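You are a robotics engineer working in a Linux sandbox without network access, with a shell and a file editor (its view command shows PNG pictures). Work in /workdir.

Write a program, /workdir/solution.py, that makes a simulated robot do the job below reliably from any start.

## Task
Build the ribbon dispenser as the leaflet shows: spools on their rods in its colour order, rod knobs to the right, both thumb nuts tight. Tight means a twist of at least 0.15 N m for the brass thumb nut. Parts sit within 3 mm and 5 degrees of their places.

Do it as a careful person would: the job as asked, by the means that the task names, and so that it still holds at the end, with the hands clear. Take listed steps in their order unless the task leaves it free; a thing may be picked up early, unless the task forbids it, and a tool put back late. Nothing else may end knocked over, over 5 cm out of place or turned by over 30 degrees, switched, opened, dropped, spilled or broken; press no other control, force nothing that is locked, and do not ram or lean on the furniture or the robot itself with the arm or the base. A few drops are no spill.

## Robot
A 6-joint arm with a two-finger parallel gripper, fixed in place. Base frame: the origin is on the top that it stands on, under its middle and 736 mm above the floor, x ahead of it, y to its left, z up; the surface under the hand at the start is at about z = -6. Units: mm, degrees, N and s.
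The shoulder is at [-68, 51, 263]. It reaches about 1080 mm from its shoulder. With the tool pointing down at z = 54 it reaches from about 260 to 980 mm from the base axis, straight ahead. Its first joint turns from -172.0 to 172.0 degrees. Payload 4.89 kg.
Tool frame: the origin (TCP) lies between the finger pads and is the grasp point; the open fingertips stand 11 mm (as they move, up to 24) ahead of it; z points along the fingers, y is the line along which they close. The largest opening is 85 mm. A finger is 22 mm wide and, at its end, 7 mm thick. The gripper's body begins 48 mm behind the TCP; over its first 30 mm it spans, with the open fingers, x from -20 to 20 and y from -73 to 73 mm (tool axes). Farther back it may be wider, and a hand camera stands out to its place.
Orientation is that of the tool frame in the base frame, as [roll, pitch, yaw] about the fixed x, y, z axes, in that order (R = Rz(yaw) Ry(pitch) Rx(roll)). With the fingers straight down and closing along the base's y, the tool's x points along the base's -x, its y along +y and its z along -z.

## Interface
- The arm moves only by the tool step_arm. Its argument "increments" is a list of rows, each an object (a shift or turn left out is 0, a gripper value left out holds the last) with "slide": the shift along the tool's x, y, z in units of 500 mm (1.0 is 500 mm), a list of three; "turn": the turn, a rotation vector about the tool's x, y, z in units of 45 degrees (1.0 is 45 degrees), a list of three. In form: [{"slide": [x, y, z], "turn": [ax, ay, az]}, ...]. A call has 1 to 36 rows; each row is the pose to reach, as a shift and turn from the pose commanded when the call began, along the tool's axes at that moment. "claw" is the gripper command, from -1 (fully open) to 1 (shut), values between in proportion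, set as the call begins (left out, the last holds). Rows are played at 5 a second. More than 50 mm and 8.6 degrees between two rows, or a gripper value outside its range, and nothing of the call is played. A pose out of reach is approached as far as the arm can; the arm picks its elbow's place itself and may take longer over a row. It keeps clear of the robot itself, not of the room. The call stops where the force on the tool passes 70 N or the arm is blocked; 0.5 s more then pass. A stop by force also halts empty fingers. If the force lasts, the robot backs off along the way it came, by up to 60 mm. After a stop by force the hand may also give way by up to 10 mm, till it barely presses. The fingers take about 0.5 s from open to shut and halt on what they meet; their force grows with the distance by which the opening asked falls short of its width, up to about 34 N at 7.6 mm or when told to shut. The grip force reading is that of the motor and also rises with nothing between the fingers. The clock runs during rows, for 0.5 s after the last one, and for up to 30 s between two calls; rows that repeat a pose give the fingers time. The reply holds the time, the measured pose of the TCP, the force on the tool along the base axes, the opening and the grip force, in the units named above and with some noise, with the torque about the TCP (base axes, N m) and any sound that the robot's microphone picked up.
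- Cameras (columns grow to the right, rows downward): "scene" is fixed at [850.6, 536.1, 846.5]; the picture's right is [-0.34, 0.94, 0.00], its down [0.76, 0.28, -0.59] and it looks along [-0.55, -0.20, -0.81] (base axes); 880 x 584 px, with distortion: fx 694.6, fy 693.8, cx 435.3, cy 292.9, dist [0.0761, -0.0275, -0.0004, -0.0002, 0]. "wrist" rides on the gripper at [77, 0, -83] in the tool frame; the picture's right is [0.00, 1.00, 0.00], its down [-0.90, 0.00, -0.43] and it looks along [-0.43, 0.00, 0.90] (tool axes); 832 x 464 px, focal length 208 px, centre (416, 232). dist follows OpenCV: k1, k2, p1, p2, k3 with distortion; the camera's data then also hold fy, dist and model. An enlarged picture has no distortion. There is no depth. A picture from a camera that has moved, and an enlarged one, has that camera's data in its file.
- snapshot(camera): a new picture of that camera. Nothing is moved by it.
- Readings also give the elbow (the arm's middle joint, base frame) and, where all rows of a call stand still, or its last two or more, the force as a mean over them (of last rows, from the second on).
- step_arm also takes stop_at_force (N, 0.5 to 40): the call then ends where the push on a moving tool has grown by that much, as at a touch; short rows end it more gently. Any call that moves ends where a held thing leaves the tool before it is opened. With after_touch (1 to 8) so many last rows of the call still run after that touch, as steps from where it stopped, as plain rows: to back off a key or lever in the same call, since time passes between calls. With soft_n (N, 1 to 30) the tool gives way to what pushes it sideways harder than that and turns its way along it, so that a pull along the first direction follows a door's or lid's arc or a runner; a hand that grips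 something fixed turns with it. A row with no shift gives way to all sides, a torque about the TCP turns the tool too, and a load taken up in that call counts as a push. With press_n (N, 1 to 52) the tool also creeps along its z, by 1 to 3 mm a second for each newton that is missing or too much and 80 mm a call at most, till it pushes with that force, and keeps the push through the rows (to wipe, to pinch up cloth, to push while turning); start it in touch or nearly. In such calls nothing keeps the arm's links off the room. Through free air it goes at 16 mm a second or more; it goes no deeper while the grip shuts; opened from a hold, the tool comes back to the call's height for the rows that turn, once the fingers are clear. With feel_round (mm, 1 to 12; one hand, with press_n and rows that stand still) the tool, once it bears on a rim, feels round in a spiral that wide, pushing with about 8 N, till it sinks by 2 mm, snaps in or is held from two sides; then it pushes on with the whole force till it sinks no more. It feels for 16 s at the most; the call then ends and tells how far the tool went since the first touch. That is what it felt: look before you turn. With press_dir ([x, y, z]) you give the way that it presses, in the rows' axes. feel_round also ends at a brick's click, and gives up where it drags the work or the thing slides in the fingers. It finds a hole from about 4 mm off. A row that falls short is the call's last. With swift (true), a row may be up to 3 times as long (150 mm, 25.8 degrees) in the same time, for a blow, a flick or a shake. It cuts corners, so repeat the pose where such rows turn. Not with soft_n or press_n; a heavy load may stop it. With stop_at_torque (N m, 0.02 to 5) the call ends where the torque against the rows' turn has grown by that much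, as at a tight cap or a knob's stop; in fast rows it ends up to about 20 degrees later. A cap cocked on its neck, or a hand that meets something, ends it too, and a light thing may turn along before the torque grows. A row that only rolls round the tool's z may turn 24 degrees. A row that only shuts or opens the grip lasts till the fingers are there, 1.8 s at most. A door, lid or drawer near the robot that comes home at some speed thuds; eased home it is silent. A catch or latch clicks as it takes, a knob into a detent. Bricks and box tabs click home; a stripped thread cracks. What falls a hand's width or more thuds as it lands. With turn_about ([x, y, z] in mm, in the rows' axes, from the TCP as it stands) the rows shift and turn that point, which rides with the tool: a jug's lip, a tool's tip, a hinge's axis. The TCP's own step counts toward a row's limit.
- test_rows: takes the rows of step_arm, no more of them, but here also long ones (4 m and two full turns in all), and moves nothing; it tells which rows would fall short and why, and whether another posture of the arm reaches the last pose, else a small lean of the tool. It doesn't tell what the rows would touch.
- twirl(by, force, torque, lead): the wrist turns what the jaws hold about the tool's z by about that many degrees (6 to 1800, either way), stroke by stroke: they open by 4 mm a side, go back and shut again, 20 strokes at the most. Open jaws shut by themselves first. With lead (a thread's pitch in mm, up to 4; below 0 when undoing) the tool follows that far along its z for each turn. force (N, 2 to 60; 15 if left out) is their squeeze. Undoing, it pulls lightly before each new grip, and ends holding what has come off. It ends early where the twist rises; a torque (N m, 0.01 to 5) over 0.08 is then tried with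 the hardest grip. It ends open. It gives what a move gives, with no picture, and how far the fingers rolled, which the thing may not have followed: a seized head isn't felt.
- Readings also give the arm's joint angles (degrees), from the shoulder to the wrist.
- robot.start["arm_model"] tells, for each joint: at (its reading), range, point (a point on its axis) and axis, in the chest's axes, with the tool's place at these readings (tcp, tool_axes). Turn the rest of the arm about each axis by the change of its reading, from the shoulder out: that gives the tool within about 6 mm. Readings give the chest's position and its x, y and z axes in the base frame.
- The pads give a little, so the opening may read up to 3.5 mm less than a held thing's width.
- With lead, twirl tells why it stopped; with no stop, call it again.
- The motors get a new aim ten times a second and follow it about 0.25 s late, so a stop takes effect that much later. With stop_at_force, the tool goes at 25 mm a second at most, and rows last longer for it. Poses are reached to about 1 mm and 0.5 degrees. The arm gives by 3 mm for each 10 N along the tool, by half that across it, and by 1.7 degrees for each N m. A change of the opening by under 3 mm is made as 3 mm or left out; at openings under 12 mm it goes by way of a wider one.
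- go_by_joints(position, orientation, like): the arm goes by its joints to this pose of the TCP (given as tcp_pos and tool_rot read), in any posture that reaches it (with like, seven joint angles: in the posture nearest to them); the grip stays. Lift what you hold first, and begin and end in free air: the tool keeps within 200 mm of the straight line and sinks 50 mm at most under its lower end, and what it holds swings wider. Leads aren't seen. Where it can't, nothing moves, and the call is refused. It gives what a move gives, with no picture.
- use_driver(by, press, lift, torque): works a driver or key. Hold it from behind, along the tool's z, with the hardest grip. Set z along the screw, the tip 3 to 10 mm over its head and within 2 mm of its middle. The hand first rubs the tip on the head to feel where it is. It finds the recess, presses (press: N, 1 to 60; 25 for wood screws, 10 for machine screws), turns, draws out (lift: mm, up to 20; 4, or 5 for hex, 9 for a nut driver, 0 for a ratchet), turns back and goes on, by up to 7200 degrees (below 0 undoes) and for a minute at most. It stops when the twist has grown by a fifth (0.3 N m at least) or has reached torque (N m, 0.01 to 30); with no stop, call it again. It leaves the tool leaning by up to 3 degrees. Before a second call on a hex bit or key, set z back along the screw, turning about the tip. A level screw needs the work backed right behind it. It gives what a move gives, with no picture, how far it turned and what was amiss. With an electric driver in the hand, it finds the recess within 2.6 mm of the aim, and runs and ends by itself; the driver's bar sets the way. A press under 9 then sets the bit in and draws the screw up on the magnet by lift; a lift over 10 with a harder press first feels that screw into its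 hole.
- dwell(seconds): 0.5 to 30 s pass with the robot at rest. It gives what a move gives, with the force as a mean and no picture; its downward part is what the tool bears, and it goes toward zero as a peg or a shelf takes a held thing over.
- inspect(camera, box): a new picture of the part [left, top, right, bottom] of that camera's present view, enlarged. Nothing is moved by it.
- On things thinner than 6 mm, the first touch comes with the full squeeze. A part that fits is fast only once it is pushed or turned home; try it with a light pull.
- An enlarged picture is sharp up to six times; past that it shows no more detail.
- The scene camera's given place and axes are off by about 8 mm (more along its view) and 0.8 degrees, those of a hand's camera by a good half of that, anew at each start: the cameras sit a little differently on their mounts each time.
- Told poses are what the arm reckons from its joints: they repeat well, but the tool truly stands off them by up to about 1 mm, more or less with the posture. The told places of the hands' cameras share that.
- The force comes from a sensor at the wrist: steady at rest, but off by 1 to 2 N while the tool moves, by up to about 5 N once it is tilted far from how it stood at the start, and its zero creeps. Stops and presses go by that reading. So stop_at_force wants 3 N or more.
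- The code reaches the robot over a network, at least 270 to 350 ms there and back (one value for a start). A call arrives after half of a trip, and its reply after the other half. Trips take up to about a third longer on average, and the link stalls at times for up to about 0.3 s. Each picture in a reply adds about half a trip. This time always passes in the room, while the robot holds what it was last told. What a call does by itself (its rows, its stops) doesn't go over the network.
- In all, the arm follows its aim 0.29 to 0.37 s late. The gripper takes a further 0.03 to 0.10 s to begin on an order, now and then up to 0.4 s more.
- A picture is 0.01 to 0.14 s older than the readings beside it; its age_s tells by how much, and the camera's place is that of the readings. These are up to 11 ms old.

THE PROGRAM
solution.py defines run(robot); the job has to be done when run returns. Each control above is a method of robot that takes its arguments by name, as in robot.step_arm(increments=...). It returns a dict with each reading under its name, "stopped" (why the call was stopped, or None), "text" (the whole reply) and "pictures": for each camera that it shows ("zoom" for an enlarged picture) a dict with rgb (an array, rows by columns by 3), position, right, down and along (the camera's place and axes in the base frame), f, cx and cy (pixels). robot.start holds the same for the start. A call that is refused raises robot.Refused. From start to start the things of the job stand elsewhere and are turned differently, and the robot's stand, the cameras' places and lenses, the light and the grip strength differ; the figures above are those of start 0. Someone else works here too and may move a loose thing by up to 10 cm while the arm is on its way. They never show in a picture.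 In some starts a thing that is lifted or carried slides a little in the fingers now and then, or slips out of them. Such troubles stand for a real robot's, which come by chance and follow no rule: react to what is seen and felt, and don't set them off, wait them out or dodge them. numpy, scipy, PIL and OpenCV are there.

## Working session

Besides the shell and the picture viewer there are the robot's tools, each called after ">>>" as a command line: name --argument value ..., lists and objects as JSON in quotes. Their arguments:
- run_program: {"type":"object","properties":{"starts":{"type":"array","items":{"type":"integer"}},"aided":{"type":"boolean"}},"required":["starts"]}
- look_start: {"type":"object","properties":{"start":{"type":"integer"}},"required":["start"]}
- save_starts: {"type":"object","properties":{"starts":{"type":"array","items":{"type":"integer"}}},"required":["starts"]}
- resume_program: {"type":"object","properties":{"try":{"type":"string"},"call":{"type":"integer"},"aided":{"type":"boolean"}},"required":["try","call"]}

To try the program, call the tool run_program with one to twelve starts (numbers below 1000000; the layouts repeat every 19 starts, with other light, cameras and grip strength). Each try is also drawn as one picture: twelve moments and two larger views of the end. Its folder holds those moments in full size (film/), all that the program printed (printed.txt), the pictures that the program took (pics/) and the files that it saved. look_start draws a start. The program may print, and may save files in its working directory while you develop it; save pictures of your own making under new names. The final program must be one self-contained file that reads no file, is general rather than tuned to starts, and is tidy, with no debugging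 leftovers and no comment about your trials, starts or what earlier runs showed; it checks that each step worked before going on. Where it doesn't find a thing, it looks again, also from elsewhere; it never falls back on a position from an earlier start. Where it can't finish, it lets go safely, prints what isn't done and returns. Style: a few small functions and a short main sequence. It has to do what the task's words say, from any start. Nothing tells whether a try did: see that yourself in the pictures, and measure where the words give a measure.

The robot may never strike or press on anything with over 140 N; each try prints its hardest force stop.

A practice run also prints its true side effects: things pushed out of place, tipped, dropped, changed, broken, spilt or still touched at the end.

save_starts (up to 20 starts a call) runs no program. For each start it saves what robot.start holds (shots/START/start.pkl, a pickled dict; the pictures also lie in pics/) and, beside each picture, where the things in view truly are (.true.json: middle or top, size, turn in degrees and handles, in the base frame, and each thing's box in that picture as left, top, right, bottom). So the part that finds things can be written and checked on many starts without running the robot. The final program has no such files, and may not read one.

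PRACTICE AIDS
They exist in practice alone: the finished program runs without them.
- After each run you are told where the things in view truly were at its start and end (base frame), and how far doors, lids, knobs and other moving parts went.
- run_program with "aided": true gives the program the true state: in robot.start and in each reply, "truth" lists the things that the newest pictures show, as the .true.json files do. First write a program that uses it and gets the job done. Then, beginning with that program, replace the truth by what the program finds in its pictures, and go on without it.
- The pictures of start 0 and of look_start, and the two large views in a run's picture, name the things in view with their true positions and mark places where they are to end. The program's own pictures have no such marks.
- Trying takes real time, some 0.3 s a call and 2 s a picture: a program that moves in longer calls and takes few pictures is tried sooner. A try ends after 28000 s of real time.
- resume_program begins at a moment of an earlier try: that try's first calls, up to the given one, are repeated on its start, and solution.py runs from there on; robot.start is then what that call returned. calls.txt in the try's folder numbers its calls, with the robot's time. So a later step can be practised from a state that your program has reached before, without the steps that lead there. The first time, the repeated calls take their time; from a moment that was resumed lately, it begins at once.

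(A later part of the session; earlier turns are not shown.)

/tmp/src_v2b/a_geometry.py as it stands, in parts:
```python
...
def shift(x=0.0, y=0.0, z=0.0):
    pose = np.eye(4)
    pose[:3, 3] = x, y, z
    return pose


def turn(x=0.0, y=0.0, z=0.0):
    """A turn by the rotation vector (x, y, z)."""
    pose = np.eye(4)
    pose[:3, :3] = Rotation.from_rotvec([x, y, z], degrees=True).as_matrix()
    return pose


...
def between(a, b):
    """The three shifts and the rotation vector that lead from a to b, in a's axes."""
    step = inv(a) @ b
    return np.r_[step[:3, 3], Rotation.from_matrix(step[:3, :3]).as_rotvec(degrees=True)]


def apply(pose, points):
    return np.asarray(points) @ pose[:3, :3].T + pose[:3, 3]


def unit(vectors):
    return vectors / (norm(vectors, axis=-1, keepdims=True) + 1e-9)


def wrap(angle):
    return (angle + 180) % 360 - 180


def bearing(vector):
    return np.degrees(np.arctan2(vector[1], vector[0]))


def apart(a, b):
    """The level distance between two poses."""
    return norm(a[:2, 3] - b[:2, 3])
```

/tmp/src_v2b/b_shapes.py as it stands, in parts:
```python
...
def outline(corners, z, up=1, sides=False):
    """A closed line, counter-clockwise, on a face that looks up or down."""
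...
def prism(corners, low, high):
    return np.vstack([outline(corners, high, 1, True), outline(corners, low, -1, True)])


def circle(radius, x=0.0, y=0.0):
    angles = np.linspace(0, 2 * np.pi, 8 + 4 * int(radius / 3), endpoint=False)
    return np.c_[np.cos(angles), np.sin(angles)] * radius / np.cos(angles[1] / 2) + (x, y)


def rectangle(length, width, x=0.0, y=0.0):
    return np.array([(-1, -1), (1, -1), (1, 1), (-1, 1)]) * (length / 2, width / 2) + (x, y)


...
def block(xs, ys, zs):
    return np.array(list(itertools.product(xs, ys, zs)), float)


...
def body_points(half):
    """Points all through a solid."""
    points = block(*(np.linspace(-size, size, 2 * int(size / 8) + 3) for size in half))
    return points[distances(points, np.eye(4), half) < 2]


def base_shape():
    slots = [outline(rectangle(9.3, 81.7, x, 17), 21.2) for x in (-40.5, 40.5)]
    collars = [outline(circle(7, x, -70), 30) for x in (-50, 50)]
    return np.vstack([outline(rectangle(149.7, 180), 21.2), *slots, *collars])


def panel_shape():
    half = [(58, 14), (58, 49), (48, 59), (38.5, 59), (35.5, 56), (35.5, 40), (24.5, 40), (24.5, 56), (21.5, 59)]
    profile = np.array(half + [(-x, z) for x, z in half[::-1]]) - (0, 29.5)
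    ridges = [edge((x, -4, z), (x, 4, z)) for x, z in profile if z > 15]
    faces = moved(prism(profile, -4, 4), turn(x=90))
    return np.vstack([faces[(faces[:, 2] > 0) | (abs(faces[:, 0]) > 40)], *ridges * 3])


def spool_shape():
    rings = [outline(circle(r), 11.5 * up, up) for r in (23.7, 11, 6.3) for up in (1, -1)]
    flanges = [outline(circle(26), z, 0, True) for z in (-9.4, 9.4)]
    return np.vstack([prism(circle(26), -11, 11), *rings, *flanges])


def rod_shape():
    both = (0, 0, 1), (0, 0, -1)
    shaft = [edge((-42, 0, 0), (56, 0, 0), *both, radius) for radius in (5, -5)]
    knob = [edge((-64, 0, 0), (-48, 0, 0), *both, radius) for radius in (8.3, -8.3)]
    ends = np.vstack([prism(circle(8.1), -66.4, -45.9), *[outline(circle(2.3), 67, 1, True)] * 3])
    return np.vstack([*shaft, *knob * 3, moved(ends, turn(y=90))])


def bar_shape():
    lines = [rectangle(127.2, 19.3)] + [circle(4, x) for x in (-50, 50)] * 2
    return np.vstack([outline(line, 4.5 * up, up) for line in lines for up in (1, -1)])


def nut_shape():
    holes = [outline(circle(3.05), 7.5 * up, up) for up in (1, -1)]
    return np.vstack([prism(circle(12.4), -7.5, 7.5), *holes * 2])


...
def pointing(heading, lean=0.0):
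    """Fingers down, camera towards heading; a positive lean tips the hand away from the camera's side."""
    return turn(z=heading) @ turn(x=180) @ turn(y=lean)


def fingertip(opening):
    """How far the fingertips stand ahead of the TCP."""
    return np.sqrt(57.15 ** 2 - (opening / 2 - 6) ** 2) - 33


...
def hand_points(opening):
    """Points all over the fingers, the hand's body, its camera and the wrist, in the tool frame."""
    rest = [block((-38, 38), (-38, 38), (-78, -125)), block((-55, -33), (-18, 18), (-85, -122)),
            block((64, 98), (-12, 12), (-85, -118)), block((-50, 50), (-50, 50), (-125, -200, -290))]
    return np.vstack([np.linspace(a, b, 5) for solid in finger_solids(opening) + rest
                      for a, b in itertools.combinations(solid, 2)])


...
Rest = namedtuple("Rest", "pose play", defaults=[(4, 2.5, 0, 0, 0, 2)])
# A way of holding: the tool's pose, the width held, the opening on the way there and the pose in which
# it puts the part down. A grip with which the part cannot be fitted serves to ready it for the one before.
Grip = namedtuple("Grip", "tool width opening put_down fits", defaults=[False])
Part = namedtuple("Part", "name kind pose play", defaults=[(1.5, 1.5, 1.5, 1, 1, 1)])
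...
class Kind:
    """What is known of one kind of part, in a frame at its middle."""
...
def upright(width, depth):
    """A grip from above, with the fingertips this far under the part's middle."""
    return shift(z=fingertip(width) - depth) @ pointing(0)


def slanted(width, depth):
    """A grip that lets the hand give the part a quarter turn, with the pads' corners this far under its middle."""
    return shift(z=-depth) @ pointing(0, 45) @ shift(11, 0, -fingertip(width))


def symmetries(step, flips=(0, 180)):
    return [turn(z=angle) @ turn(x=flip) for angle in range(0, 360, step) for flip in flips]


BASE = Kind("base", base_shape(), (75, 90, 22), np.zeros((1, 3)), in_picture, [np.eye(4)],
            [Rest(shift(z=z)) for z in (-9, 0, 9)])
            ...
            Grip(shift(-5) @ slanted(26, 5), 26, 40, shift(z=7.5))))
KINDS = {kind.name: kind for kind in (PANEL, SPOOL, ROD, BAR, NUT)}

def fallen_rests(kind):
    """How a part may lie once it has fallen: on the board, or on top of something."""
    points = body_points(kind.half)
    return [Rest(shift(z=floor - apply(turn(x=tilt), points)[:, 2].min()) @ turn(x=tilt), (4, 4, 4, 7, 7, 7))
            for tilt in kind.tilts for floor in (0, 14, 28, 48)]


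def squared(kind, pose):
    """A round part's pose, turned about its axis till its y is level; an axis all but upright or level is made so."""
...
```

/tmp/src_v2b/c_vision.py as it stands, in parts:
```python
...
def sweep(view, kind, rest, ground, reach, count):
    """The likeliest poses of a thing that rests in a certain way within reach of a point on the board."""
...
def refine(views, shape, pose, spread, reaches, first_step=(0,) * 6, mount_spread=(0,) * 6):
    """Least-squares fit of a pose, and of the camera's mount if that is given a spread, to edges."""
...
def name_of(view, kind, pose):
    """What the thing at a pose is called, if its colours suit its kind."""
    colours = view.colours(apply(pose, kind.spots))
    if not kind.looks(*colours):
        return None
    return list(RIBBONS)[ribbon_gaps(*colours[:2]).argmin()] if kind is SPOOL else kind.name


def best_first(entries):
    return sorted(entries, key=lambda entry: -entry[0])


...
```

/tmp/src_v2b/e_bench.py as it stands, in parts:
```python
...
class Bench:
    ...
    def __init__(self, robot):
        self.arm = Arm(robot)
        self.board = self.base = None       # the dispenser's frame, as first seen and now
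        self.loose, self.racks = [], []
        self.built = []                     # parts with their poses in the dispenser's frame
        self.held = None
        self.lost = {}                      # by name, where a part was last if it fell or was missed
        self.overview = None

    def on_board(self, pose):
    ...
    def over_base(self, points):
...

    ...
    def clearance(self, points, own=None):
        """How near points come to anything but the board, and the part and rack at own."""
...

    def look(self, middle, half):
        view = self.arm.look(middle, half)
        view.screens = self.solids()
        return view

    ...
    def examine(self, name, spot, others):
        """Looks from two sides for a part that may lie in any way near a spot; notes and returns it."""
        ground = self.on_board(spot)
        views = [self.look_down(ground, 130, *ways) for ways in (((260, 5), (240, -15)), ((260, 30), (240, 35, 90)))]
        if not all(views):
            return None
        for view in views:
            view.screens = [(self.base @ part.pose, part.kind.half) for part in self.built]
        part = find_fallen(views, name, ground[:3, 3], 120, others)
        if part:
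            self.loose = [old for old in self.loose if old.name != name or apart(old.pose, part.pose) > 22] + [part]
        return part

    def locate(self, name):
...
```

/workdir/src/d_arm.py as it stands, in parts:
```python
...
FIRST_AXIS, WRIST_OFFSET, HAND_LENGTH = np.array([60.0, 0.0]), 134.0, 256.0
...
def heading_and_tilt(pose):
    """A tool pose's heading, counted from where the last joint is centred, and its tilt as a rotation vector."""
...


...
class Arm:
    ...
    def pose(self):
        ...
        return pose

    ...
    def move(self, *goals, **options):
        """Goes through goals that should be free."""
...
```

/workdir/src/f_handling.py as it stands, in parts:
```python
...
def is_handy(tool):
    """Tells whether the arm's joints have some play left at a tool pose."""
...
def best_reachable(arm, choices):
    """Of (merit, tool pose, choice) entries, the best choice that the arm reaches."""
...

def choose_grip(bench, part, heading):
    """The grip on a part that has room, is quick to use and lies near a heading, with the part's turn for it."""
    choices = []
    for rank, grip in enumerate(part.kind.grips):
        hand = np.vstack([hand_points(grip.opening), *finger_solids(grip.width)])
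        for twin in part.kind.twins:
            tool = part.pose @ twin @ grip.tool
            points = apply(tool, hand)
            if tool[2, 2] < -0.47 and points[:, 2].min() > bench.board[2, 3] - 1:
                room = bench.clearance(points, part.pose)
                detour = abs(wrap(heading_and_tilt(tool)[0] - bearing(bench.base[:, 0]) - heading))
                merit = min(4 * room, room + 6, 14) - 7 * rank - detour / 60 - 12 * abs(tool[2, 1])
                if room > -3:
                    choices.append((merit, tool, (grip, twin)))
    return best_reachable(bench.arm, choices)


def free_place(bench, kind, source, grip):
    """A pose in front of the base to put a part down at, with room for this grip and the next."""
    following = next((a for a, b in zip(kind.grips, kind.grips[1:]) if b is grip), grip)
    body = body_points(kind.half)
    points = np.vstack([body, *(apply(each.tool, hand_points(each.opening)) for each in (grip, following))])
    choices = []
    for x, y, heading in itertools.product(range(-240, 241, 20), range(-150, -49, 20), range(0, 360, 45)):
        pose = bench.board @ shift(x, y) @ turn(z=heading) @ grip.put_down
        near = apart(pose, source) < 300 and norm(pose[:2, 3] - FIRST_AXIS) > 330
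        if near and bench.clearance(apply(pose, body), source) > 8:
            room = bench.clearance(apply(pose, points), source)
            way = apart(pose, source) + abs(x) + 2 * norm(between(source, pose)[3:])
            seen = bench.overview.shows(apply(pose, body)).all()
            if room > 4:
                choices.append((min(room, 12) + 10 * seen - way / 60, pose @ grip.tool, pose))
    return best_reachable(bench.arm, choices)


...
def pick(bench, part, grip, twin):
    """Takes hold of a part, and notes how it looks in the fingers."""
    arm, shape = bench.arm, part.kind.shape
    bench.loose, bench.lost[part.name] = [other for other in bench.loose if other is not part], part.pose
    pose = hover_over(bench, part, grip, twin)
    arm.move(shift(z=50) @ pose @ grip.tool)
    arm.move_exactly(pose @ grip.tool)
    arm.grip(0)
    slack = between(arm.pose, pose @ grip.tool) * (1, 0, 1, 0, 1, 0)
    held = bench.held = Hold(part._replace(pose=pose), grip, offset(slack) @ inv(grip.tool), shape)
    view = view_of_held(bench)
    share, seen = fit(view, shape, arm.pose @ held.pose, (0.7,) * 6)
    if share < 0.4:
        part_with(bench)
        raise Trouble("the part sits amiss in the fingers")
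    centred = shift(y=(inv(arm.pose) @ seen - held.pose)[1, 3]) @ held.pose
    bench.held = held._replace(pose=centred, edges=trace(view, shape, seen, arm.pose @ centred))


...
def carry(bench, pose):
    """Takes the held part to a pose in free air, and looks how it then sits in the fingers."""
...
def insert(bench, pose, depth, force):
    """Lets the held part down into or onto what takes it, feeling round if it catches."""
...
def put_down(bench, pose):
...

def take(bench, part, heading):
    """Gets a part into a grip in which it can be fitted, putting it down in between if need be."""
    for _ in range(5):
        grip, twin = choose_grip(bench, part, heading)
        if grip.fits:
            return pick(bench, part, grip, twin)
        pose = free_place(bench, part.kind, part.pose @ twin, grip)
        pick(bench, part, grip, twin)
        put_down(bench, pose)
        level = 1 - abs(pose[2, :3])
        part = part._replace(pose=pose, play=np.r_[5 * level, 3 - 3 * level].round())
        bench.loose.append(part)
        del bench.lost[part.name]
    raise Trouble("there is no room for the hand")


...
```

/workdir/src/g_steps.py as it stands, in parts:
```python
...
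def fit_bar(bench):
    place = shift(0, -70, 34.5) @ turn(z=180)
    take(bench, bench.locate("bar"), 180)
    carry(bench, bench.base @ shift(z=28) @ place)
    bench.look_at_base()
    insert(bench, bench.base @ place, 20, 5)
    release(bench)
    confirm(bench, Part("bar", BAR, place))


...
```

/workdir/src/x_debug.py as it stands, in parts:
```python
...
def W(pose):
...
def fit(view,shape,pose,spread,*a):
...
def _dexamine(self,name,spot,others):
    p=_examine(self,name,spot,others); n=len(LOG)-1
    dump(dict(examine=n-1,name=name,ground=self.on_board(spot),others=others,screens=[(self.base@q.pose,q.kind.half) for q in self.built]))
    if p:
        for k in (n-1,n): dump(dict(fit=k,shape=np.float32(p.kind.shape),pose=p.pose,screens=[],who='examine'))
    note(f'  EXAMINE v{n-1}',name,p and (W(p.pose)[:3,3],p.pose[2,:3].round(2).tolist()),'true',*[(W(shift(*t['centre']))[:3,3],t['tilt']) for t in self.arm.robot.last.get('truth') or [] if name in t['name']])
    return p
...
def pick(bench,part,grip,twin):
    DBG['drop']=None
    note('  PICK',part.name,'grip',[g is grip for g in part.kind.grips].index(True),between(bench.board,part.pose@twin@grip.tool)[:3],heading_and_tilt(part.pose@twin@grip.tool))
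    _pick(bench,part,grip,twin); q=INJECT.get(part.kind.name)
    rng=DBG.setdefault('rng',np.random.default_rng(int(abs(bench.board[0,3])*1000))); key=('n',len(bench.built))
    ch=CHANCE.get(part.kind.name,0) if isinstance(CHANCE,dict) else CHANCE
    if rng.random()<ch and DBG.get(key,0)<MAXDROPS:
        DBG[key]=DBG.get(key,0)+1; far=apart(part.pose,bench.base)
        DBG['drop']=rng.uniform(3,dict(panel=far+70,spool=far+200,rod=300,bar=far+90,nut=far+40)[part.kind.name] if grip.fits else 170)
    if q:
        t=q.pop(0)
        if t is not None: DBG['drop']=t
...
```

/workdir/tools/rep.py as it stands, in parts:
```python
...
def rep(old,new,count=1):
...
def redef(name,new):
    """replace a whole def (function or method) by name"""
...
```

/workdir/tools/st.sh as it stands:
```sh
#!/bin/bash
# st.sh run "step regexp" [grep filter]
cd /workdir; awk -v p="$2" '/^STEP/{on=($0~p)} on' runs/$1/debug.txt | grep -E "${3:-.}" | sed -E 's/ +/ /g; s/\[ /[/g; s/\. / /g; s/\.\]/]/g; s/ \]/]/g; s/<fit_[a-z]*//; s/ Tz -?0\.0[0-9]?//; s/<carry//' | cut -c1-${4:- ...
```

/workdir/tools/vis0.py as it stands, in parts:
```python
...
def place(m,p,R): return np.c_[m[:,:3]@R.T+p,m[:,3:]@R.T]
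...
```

```bash
cd /workdir && python3 - <<'E'
import sys; sys.path.insert(0,'tools')
from rep import *
rep("""name,p and (W(p.pose)[:3,3],p.pose[2,:3].round(2).tolist()),'true',*[(W(shift(*t['centre']))[:3,3],t['tilt']) for t in""","""name,p and f"{W(p.pose)[:3,3].round()} h{bearing(W(p.pose)[:,0]):.0f} {p.pose[2,:3].round(1)}",'true',*[f"{W(shift(*t['centre']))[:3,3].round()}t{t['tilt']}" for t in""")
E
f() { tools/st.sh $1 "$2" "INJ|EXAM|PICK|PRINT.*(room|where|found|fingers)|hover.* 0\.[0-5]" 300 | sed -E 's/array|[(),]//g; s/([0-9]{2})\.[0-9]/\1/g' | cut -c1-130 | head -$3; }; f 031_start0 "rod|bar" 30; echo; f 031_start4 panel 22; echo; f 031_start10 panel 14
```

```text
 PICK rod grip 0 [144 -12 31] [129 15 12 0]
 #266 t563 travel<hover_over [144 -12 85] F [0.6 0.5 -1] op 31 
 #268 t565 hover_over<pick [144 -13 85] F [0.9 0.3 -1.2] op 31 
 FIT v69 hover_over<pick 0.71 [144 51 17] d [0 0.1 0 0 0 -0] -true spool rod [-0.3 -0.5 -0.1] tilt 90
INJECT rod [2.9 47 53]
 PICK rod grip 0 [198 -12 31] [129 15 12 0]
 #523 t1089 travel<hover_over [198 -11 86] F [1.7 0.2 -1.6] Tz 0.11 op 32 
 FIT v133 hover_over<pick 0.75 [199 51 17] d [-1.1 2.8 0 0 0 3] -true spool rod [0.4 -0.9 -0.1] tilt 90
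 PICK bar grip 0 [255 55 37] [312 -0 0 0]
 #564 t1164 travel<hover_over [254 55 92] F [0.9 -0.8 -0.8] op 34 
 FIT v144 hover_over<pick 0.95 [254 55 16] d [-0.1 0.3 0 0 0 0.2] -true guide bar [-0.8 -0.7 -0.6] tilt 0
INJECT bar [63 -38 83]
 EXAMINE v147 bar [64 -61 32] [0.02 0.68 0.74] true [64 -61 32] 134
PRINT guide bar: there is no room for the hand.
 EXAMINE v150 bar [4.5 -168 66] [-0.03 -0.36 0.93] true [64 -61 32] 134
 PICK bar grip 0 [5.2 -161 85] [221 -16 -12 -0]
 #596 t1231 travel<hover_over [5.5 -161 140] F [-0.2 -0.6 -0.1] op 34 
 FIT v152 hover_over<pick 0.33 [4.5 -165 65] d [-0 2.8 0.2 -0.1 -0 0.4] -true brass thum [15 -40 57] tilt 0
PRINT guide bar: the part is not where it was.
 EXAMINE v154 bar None true [64 -61 32] 134
 EXAMINE v157 bar None true [64 -61 32] 134
 EXAMINE v160 bar None true [64 -61 32] 134
 EXAMINE v163 bar [88  6.7 27] [0.06 0.81 0.58] true [64 -61 32] 134
PRINT guide bar: there is no room for the hand.
 EXAMINE v166 bar None true [64 -61 32] 134
 EXAMINE v169 bar None true [64 -61 32] 134
 EXAMINE v172 bar None true [64 -61 32] 134
 EXAMINE v175 bar None true [64 -61 32] 134
 EXAMINE v178 bar None true [64 -61 32] 134
 EXAMINE v181 bar [351 18 40] [-0.09 0.85 0.52] true [64 -61 32] 134

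 PICK panel grip 0 [-144 60 61] [321 -0 0 0]
 #28 t71 travel<hover_over [-145 59 115] F [0.2 -0.2 0.4] op 30 
 FIT v9 hover_over<pick 0.92 [-144 59 31] d [-0.6 0.1 0 0 0 0.2] -true green side [-0.4 -0.3 -0.1] tilt 0
INJECT panel [-86 46 60]
 EXAMINE v12 panel [-86 46 29] [-0.0 0.01 1.0] true [-199 60 31] 0 [-85 46 29] 0
 PICK panel grip 0 [-86 46 58] [322 -0.5 0.2 0]
 #49 t118 travel<hover_over [-85 46 113] F [-0.2 -0 0.9] op 30 
 FIT v14 hover_over<pick 0.77 [-86 46 29] d [-0.7 -0.1 -0.1 -0.3 0.3 0.1] -true green side [-0.6 -0.5 -0.5] tilt 0
INJECT panel [-1.6 26 64]
 EXAMINE v17 panel [33 29 29] [0.0 1.0 0.02] true [-199 60 31] 0 [33 29 29] 90
 PICK panel grip 2 [33 23 48] [143 27 35 0]
 #71 t168 travel<hover_over [33 23 102] F [2.7 0.7 0] Tz 0.28 op 76 
 FIT v19 hover_over<pick 0.92 [33 29 29] d [-0.2 0.5 0.4 0.3 -0 0.1] -true green side [0.1 -0.3 -0.1] tilt 90
 PICK panel grip 2 [40 -91 63] [141 -27 -35 -0]
 #87 t199 travel<hover_over [40 -90 118] F [-0.9 -0.8 3] Tz 0.12 op 76 
 PICK panel grip 2 [40 -91 63] [141 -27 -35 -0]
 #102 t225 travel<hover_over [39 -90 118] F [-0.8 -0.9 2.1] Tz 0.11 op 76 
 FIT v25 hover_over<pick 0.64 [40 -109 58] d [0 0.5 0.6 0.4 -0 -0] -true green side [-1.7 1.7 -0.6] tilt 90
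 PICK panel grip 2 [40 -91 63] [141 -27 -35 -0]
 #117 t251 travel<hover_over [40 -90 118] F [-0.8 -1 2.8] Tz 0.1 op 76 
 PICK panel grip 2 [40 -91 63] [141 -27 -35 -0]
 #132 t277 travel<hover_over [40 -91 119] F [-0.9 -1.1 2.7] Tz 0.12 op 76 

 PICK panel grip 0 [-145 59 61] [274 -0 0 0]
 #28 t74 travel<hover_over [-146 59 116] F [-1.4 -0.2 0.5] op 29 
 FIT v9 hover_over<pick 0.82 [-144 58 31] d [-0.6 -0.6 0 0 0 0.1] -true green side [0.3 0.2 -0.5] tilt 0
INJECT panel [-130 55 57]
 EXAMINE v12 panel [-105 54 22] [0.01 0.99 0.1] true [-200 58  32] 0 [-104 54 23] 84
 PICK panel grip 2 [-107 48 41] [97 45 -0.6 0]
 FIT v14 hover_over<pick 0.92 [-105 55 22] d [0.2 0 -0.1 0.1 0 0] -true green side [-1.3 0.8 -0.5] tilt 84
INJECT panel [-52 -49 83]
 EXAMINE v17 panel [-14 -70 29] [0.05 0.99 -0.12] true [-200 58  32] 0 [-13 -70 31] 96
 PICK panel grip 2 [-10 -76 48] [102 44 18 0]
 FIT v19 hover_over<pick 0.92 [-14 -70 30] d [0 0.1 -0.6 0.2 0.3 -0.1] -true green side [-1.5 0.3 -1] tilt 96
PRINT right panel: the part is not in the fingers.
 EXAMINE v21 panel [-12 -68 30] [0.05 1.0 -0.08] true [-200 58  32] 0 [-12 -69 31] 97
PRINT right panel: there is no room for the hand.
```

```bash
cd /workdir && python3 tools/fits.py 031_start0 147,148,150 031_start10 21,20 031_start4 25 cols=3 crop=170 sc=0.8; tools/st.sh 031_start10 panel . 120 | grep -B4 -A2 "PRINT.*fingers"
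```

```text
 #74 t181 pick<pick [-10.8 -76.5 98.1] F [-4.8 -0.7 -1.3] Tz -0.52 op 76.3 
 #75 t184 move_exactly<pick [-11.2 -77.1 49] F [-5.5 -2.6 0.4] Tz -0.43 op 76.8 
 #76 t186 move_exactly<pick [-11.1 -77 49] F [-5.6 -2.6 0.1] Tz -0.43 op 76.8 
 #77 t192 grip<pick [-11.9 -77.4 49.6] F [-11.4 -5.6 2.4] Tz -0.3 op 66.1 
PRINT right panel: the part is not in the fingers.
 #78 t195 grip<release [-12.3 -77.7 50.3] F [-4.3 -1.1 -2.1] Tz -0.45 op 74.8 
 #79 t198 release<let_go [2.3 -119.4 88.3] F [-4.6 -1.6 -1.6] Tz -0.53 op 74.8 
```

View /tmp/m.png

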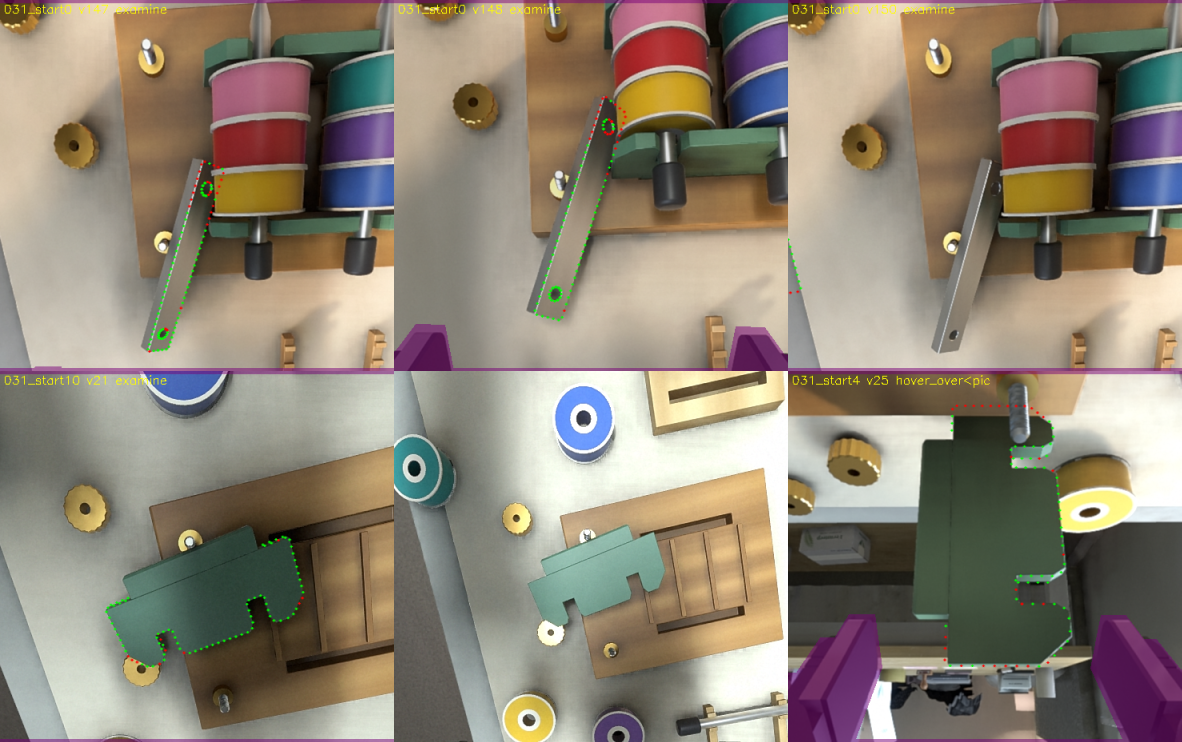

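```bash
cd /workdir && python3 - <<'E'
import sys,re; sys.path.insert(0,'tools')
from rep import *
s=open('src/b_shapes.py').read()
a=s.index('BASE = Kind("base"'); b=s.index('KINDS = {')
s=s[:a]+'''def slid(grip, *places):
    """A grip, shifted to other places along the part, for when its own is in the way."""
    return [grip._replace(tool=shift(x) @ grip.tool, then=grip.then or grip) for x in places]


def panel_grips():
    top = Grip(shift(z=29.5) @ pointing(0), 8, 30, shift(z=29.5))
    corner = top._replace(tool=shift(-22, 0, 18) @ pointing(0, 45))
    raising = Grip(turn(x=-90) @ slanted(59, 2.3), 59, 76, shift(z=58) @ turn(y=90) @ turn(x=90), then=corner)
    flat = Grip(turn(x=-90) @ upright(59, 2.3), 59, 72, shift(z=4) @ turn(x=90), then=raising)
    return top, corner, raising, flat, *slid(top, -48), *slid(corner, -34), *slid(flat, -30, 30)


def spool_grips():
    rim = Grip(turn(y=-90) @ upright(52, 6), 52, 72, shift(z=26) @ turn(y=90))
    raising = Grip(slanted(52, 8), 52, 68, rim.put_down, then=rim)
    flat = Grip(upright(52, 4), 52, 62, shift(z=11), then=raising)
    faces = Grip(turn(y=-90) @ turn(z=90) @ upright(22, 0), 22, 34, rim.put_down, then=rim)
    return rim, raising, faces, flat


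def rod_grips():
    deep = Grip(shift(-56) @ pointing(0, 20) @ shift(-3, 0, 8 - fingertip(17)), 17, 32, shift(z=7) @ turn(y=1.8))
    shallow = deep._replace(tool=deep.tool @ shift(2, 0, -5), opening=28)
    shaft = Grip(upright(10, 4), 10, 24, deep.put_down, then=shallow)
    return deep, shallow, shaft, *slid(shaft, -28, 35)


def bar_grips():
    flat = Grip(upright(20, 3), 20, 34, shift(z=4.5))
    tipping = Grip(turn(x=-90) @ upright(9, -1), 9, 24, shift(z=10.5) @ turn(x=50), then=flat)
    return flat, *slid(flat, -28, -55), tipping, *slid(tipping, -35, 35)


def nut_grips():
    top = Grip(upright(26, 1.5), 26, 42, shift(z=7.5))
    return top, Grip(shift(-5) @ slanted(26, 5), 26, 40, top.put_down, then=top)


BASE = Kind("base", base_shape(), (75, 90, 22), np.zeros((1, 3)), in_picture, [np.eye(4)],
            [Rest(shift(z=z)) for z in (-9, 0, 9)])
PANEL = Kind("panel", panel_shape(), (58, 4, 29.5), block((-45, -15, 0, 15, 45), (0,), (20,)), green,
             symmetries(180, (0,)), [Rest(shift(z=31.5))], (0, 30, 55, 75, 90, 110, 130), panel_grips(),
             support=0.42, rack=(50, 15, 16))
SPOOL = Kind("spool", spool_shape(), (26, 26, 11), np.pad(circle(3) * 5, ((0, 0), (0, 1))), ribbon, symmetries(10),
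             [Rest(shift(z=11), (2.5, 2.5, 2, 6, 6, 0)), Rest(shift(z=26) @ turn(y=90), (0, 6, 2.5, 5, 0, 0))],
             (0, 25, 50, 70, 90), spool_grips())
ROD = Kind("rod", rod_shape(), (67, 8.5, 8.5),
           np.vstack([block((-62, -56, -50), (-4, 4), (2,)), block((-75, -60, -45), (-16, 16), (0,)),
                      block(range(-35, 60, 12), (0,), (2,))]), steel_with_knob,
           [turn(x=angle) for angle in (0, -25, 25)], [Rest(shift(z=17))], (0,), rod_grips(),
           support=0.5, rack=(42, 20, 19))
BAR = Kind("bar", bar_shape(), (64, 10, 4.5), block((-36, -12, 12, 36), (-4, 4), (0,)), steel, symmetries(180),
           [Rest(shift(z=16.5))], (0, 35, 65, 90), bar_grips(), support=0.6, rack=(42, 20, 19))
NUT = Kind("nut", nut_shape(), (13, 13, 7.5), np.zeros((1, 3)), in_picture, symmetries(10),
           [Rest(shift(z=7.5))], (0, 40, 90), nut_grips())
'''+s[b:]
open('src/b_shapes.py','w').write(s)
rep('''# it puts the part down. A grip with which the part cannot be fitted serves to ready it for the one before.
Grip = namedtuple("Grip", "tool width opening put_down fits", defaults=[False])''',
'''# it puts the part down. A grip with which the part cannot be fitted names the one to take then.
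Grip = namedtuple("Grip", "tool width opening put_down then", defaults=[None])''')
redef('bar_shape','''
def bar_shape():
    edges = prism(rectangle(127.2, 19.3), -4.5, 4.5)
    holes = [outline(circle(4, x), 4.5 * up, up) for x in (-50, 50) for up in (1, -1)]
    return np.vstack([edges, *[edges[abs(edges[:, 4]) > 0.5], *holes] * 2])
''')
redef('choose_grip','''
def regrips(grip):
    return 1 + regrips(grip.then) if grip.then else 0


def choose_grip(bench, part, grips, heading):
    """The grip on a part that has room, is quick to use and lies near a heading, with the part's turn for it."""
    choices = []
    for rank, grip in enumerate(grips):
        hand = np.vstack([hand_points(grip.opening), hand_points(grip.width + 2)])
        effort = min(4 * rank, 4 + rank / 2) + 5 * regrips(grip)
        for twin in part.kind.twins:
            tool = part.pose @ twin @ grip.tool
            points = apply(tool, hand)
            if tool[2, 2] < -0.47 and points[:, 2].min() > bench.board[2, 3] - 1:
                room = bench.clearance(points, part.pose)
                detour = abs(wrap(heading_and_tilt(tool)[0] - bearing(bench.base[:, 0]) - heading))
                failures = sum(norm(between(tool, earlier)) < 15 for earlier in bench.failed_grips)
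                merit = min(4 * room, room + 6, 14) - effort - detour / 60 - 12 * abs(tool[2, 1]) - 8 * failures
                if room > -6:
                    choices.append((merit, tool, (grip, twin)))
    return best_reachable(bench.arm, choices)
''')
rep("""    following = next((a for a, b in zip(kind.grips, kind.grips[1:]) if b is grip), grip)
    body = body_points(kind.half)
""","""    following, body = grip.then or grip, body_points(kind.half)
""")
rep("        near = apart(pose, source) < 300 and norm(pose[:2, 3] - FIRST_AXIS) > 330\n        if near and bench","        if apart(pose, source) < 300 and is_handy(pose @ following.tool) and bench")
redef('take','''
def take(bench, part, heading):
    """Gets a part into a grip in which it can be fitted, putting it down in between if need be."""
    grip, twin = choose_grip(bench, part, part.kind.grips, heading)
    while grip.then:
        pose = free_place(bench, part.kind, part.pose @ twin, grip)
        pick(bench, part, grip, twin)
        put_down(bench, pose)
        level = 1 - abs(pose[2, :3])
        part = part._replace(pose=pose, play=np.r_[5 * level, 3 - 3 * level].round())
        grip, twin = choose_grip(bench, part, [grip.then], heading)
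    pick(bench, part, grip, twin)
''')
rep("""    arm.move(shift(z=50) @ pose @ grip.tool)
""","""    bench.failed_grips.append(pose @ grip.tool)
    arm.move(shift(z=50) @ pose @ grip.tool)
""")
rep("""    centred = shift(y=""","""    bench.failed_grips.pop()
    centred = shift(y=""")
rep("        self.overview = None\n","        self.failed_grips = []              # tool poses\n        self.overview = None\n")
redef('find_fallen','''
def find_fallen(views, name, last, ground, others):
    """The poses, best first, that two views suggest for a part last seen at a pose; others are those like it."""
    def is_it(pose):
        rays = [unit(place[:3, 3] - views[0].pose[:3, 3]) for place in (pose, *others)]
        return name_of(views[0], kind, pose) == name and all(norm(ray - rays[0]) > 0.05 for ray in rays[1:])

    kind, fits = KINDS.get(name, SPOOL), []
    guesses = [fit(views[0], kind.shape, pose, rest.play) for rest in fallen_rests(kind)
               for pose in list(filter(is_it, sweep(views[0], kind, rest, ground, 120, 40)))[:3]]
    for _, pose in best_first(guesses)[:8] + [fit(views[1], kind.shape, last, (3,) * 6)]:
        ray = unit(pose[:3, 3] - views[0].pose[:3, 3])
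        for depth in range(-16, 17, 8):
            both = refine(views, kind.shape, shift(*depth * ray) @ pose, (8,) * 6, (3, 2, 1.2, 0.8))
            fits.append((np.mean([support(view, kind.shape, both) for view in views]), squared(kind, both)))
    return [Part(name, kind, pose) for share, pose in best_first(fits) if share > 0.55 and is_it(pose)]
''')
rep("        part = find_fallen(views, name, ground[:3, 3], 120, others)\n","        part = next(filter(self.could_lie, find_fallen(views, name, spot, ground[:3, 3], others)), None)\n")
rep('''    def look(self, middle, half):
        view = self.arm.look''','''    def could_lie(self, part):
        """Tells whether a part would neither float nor be sunk into something."""
        points = apply(part.pose, body_points(part.kind.half))
        gaps = self.clearance(points, part.pose), points[:, 2].min() - self.board[2, 3]
        return min(gaps) > -12 and min(*gaps, self.clearance(points)) < 6 or self.over_base(points)

    def look(self, middle, half):
        view = self.arm.look''')
rep("""            self.loose = [old for old in self.loose if old.name != name or apart(old.pose, part.pose) > 22] + [part]
""","""            self.loose = [old for old in self.loose if old.name != name or apart(old.pose, part.pose) > 22]
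            self.lost[name] = part.pose
""")
rep("""    carry(bench, bench.base @ shift(z=28) @ place)
""","""    carry(bench, bench.base @ shift(120, -60, 10) @ place)
    carry(bench, bench.base @ shift(z=28) @ place)
""")
rep("if grip.fits else 170","if not grip.then else 170")
E
sed -n '/def locate/,/not to be found/p' src/e_bench.py
```

```text
    def locate(self, name):
        """Looks for a part where it was last seen, then all over the board."""
        known = sorted((part.pose for part in self.loose if part.name == name), key=lambda pose: apart(pose, self.base))
        lookouts = [self.board @ shift(*place) for place in LOOKOUTS]
        others = [self.base @ part.pose for part in self.built if part.name == name]
        if name not in self.lost:
            for spot in known + lookouts:
                found = [part for part in self.survey(spot) if part.name == name]
                if found:
                    return min(found, key=lambda part: apart(part.pose, spot))
        else:
            known, others = [self.lost[name]], others + known
        for spot in known + lookouts:
            hints = [part.pose for part in self.survey(spot)
                     if part.name == name and all(apart(part.pose, other) > 15 for other in others)]
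            for place in hints + [spot]:
                part = self.examine(name, place, others)
                if part:
                    return part
        raise Trouble("the part is not to be found")
```

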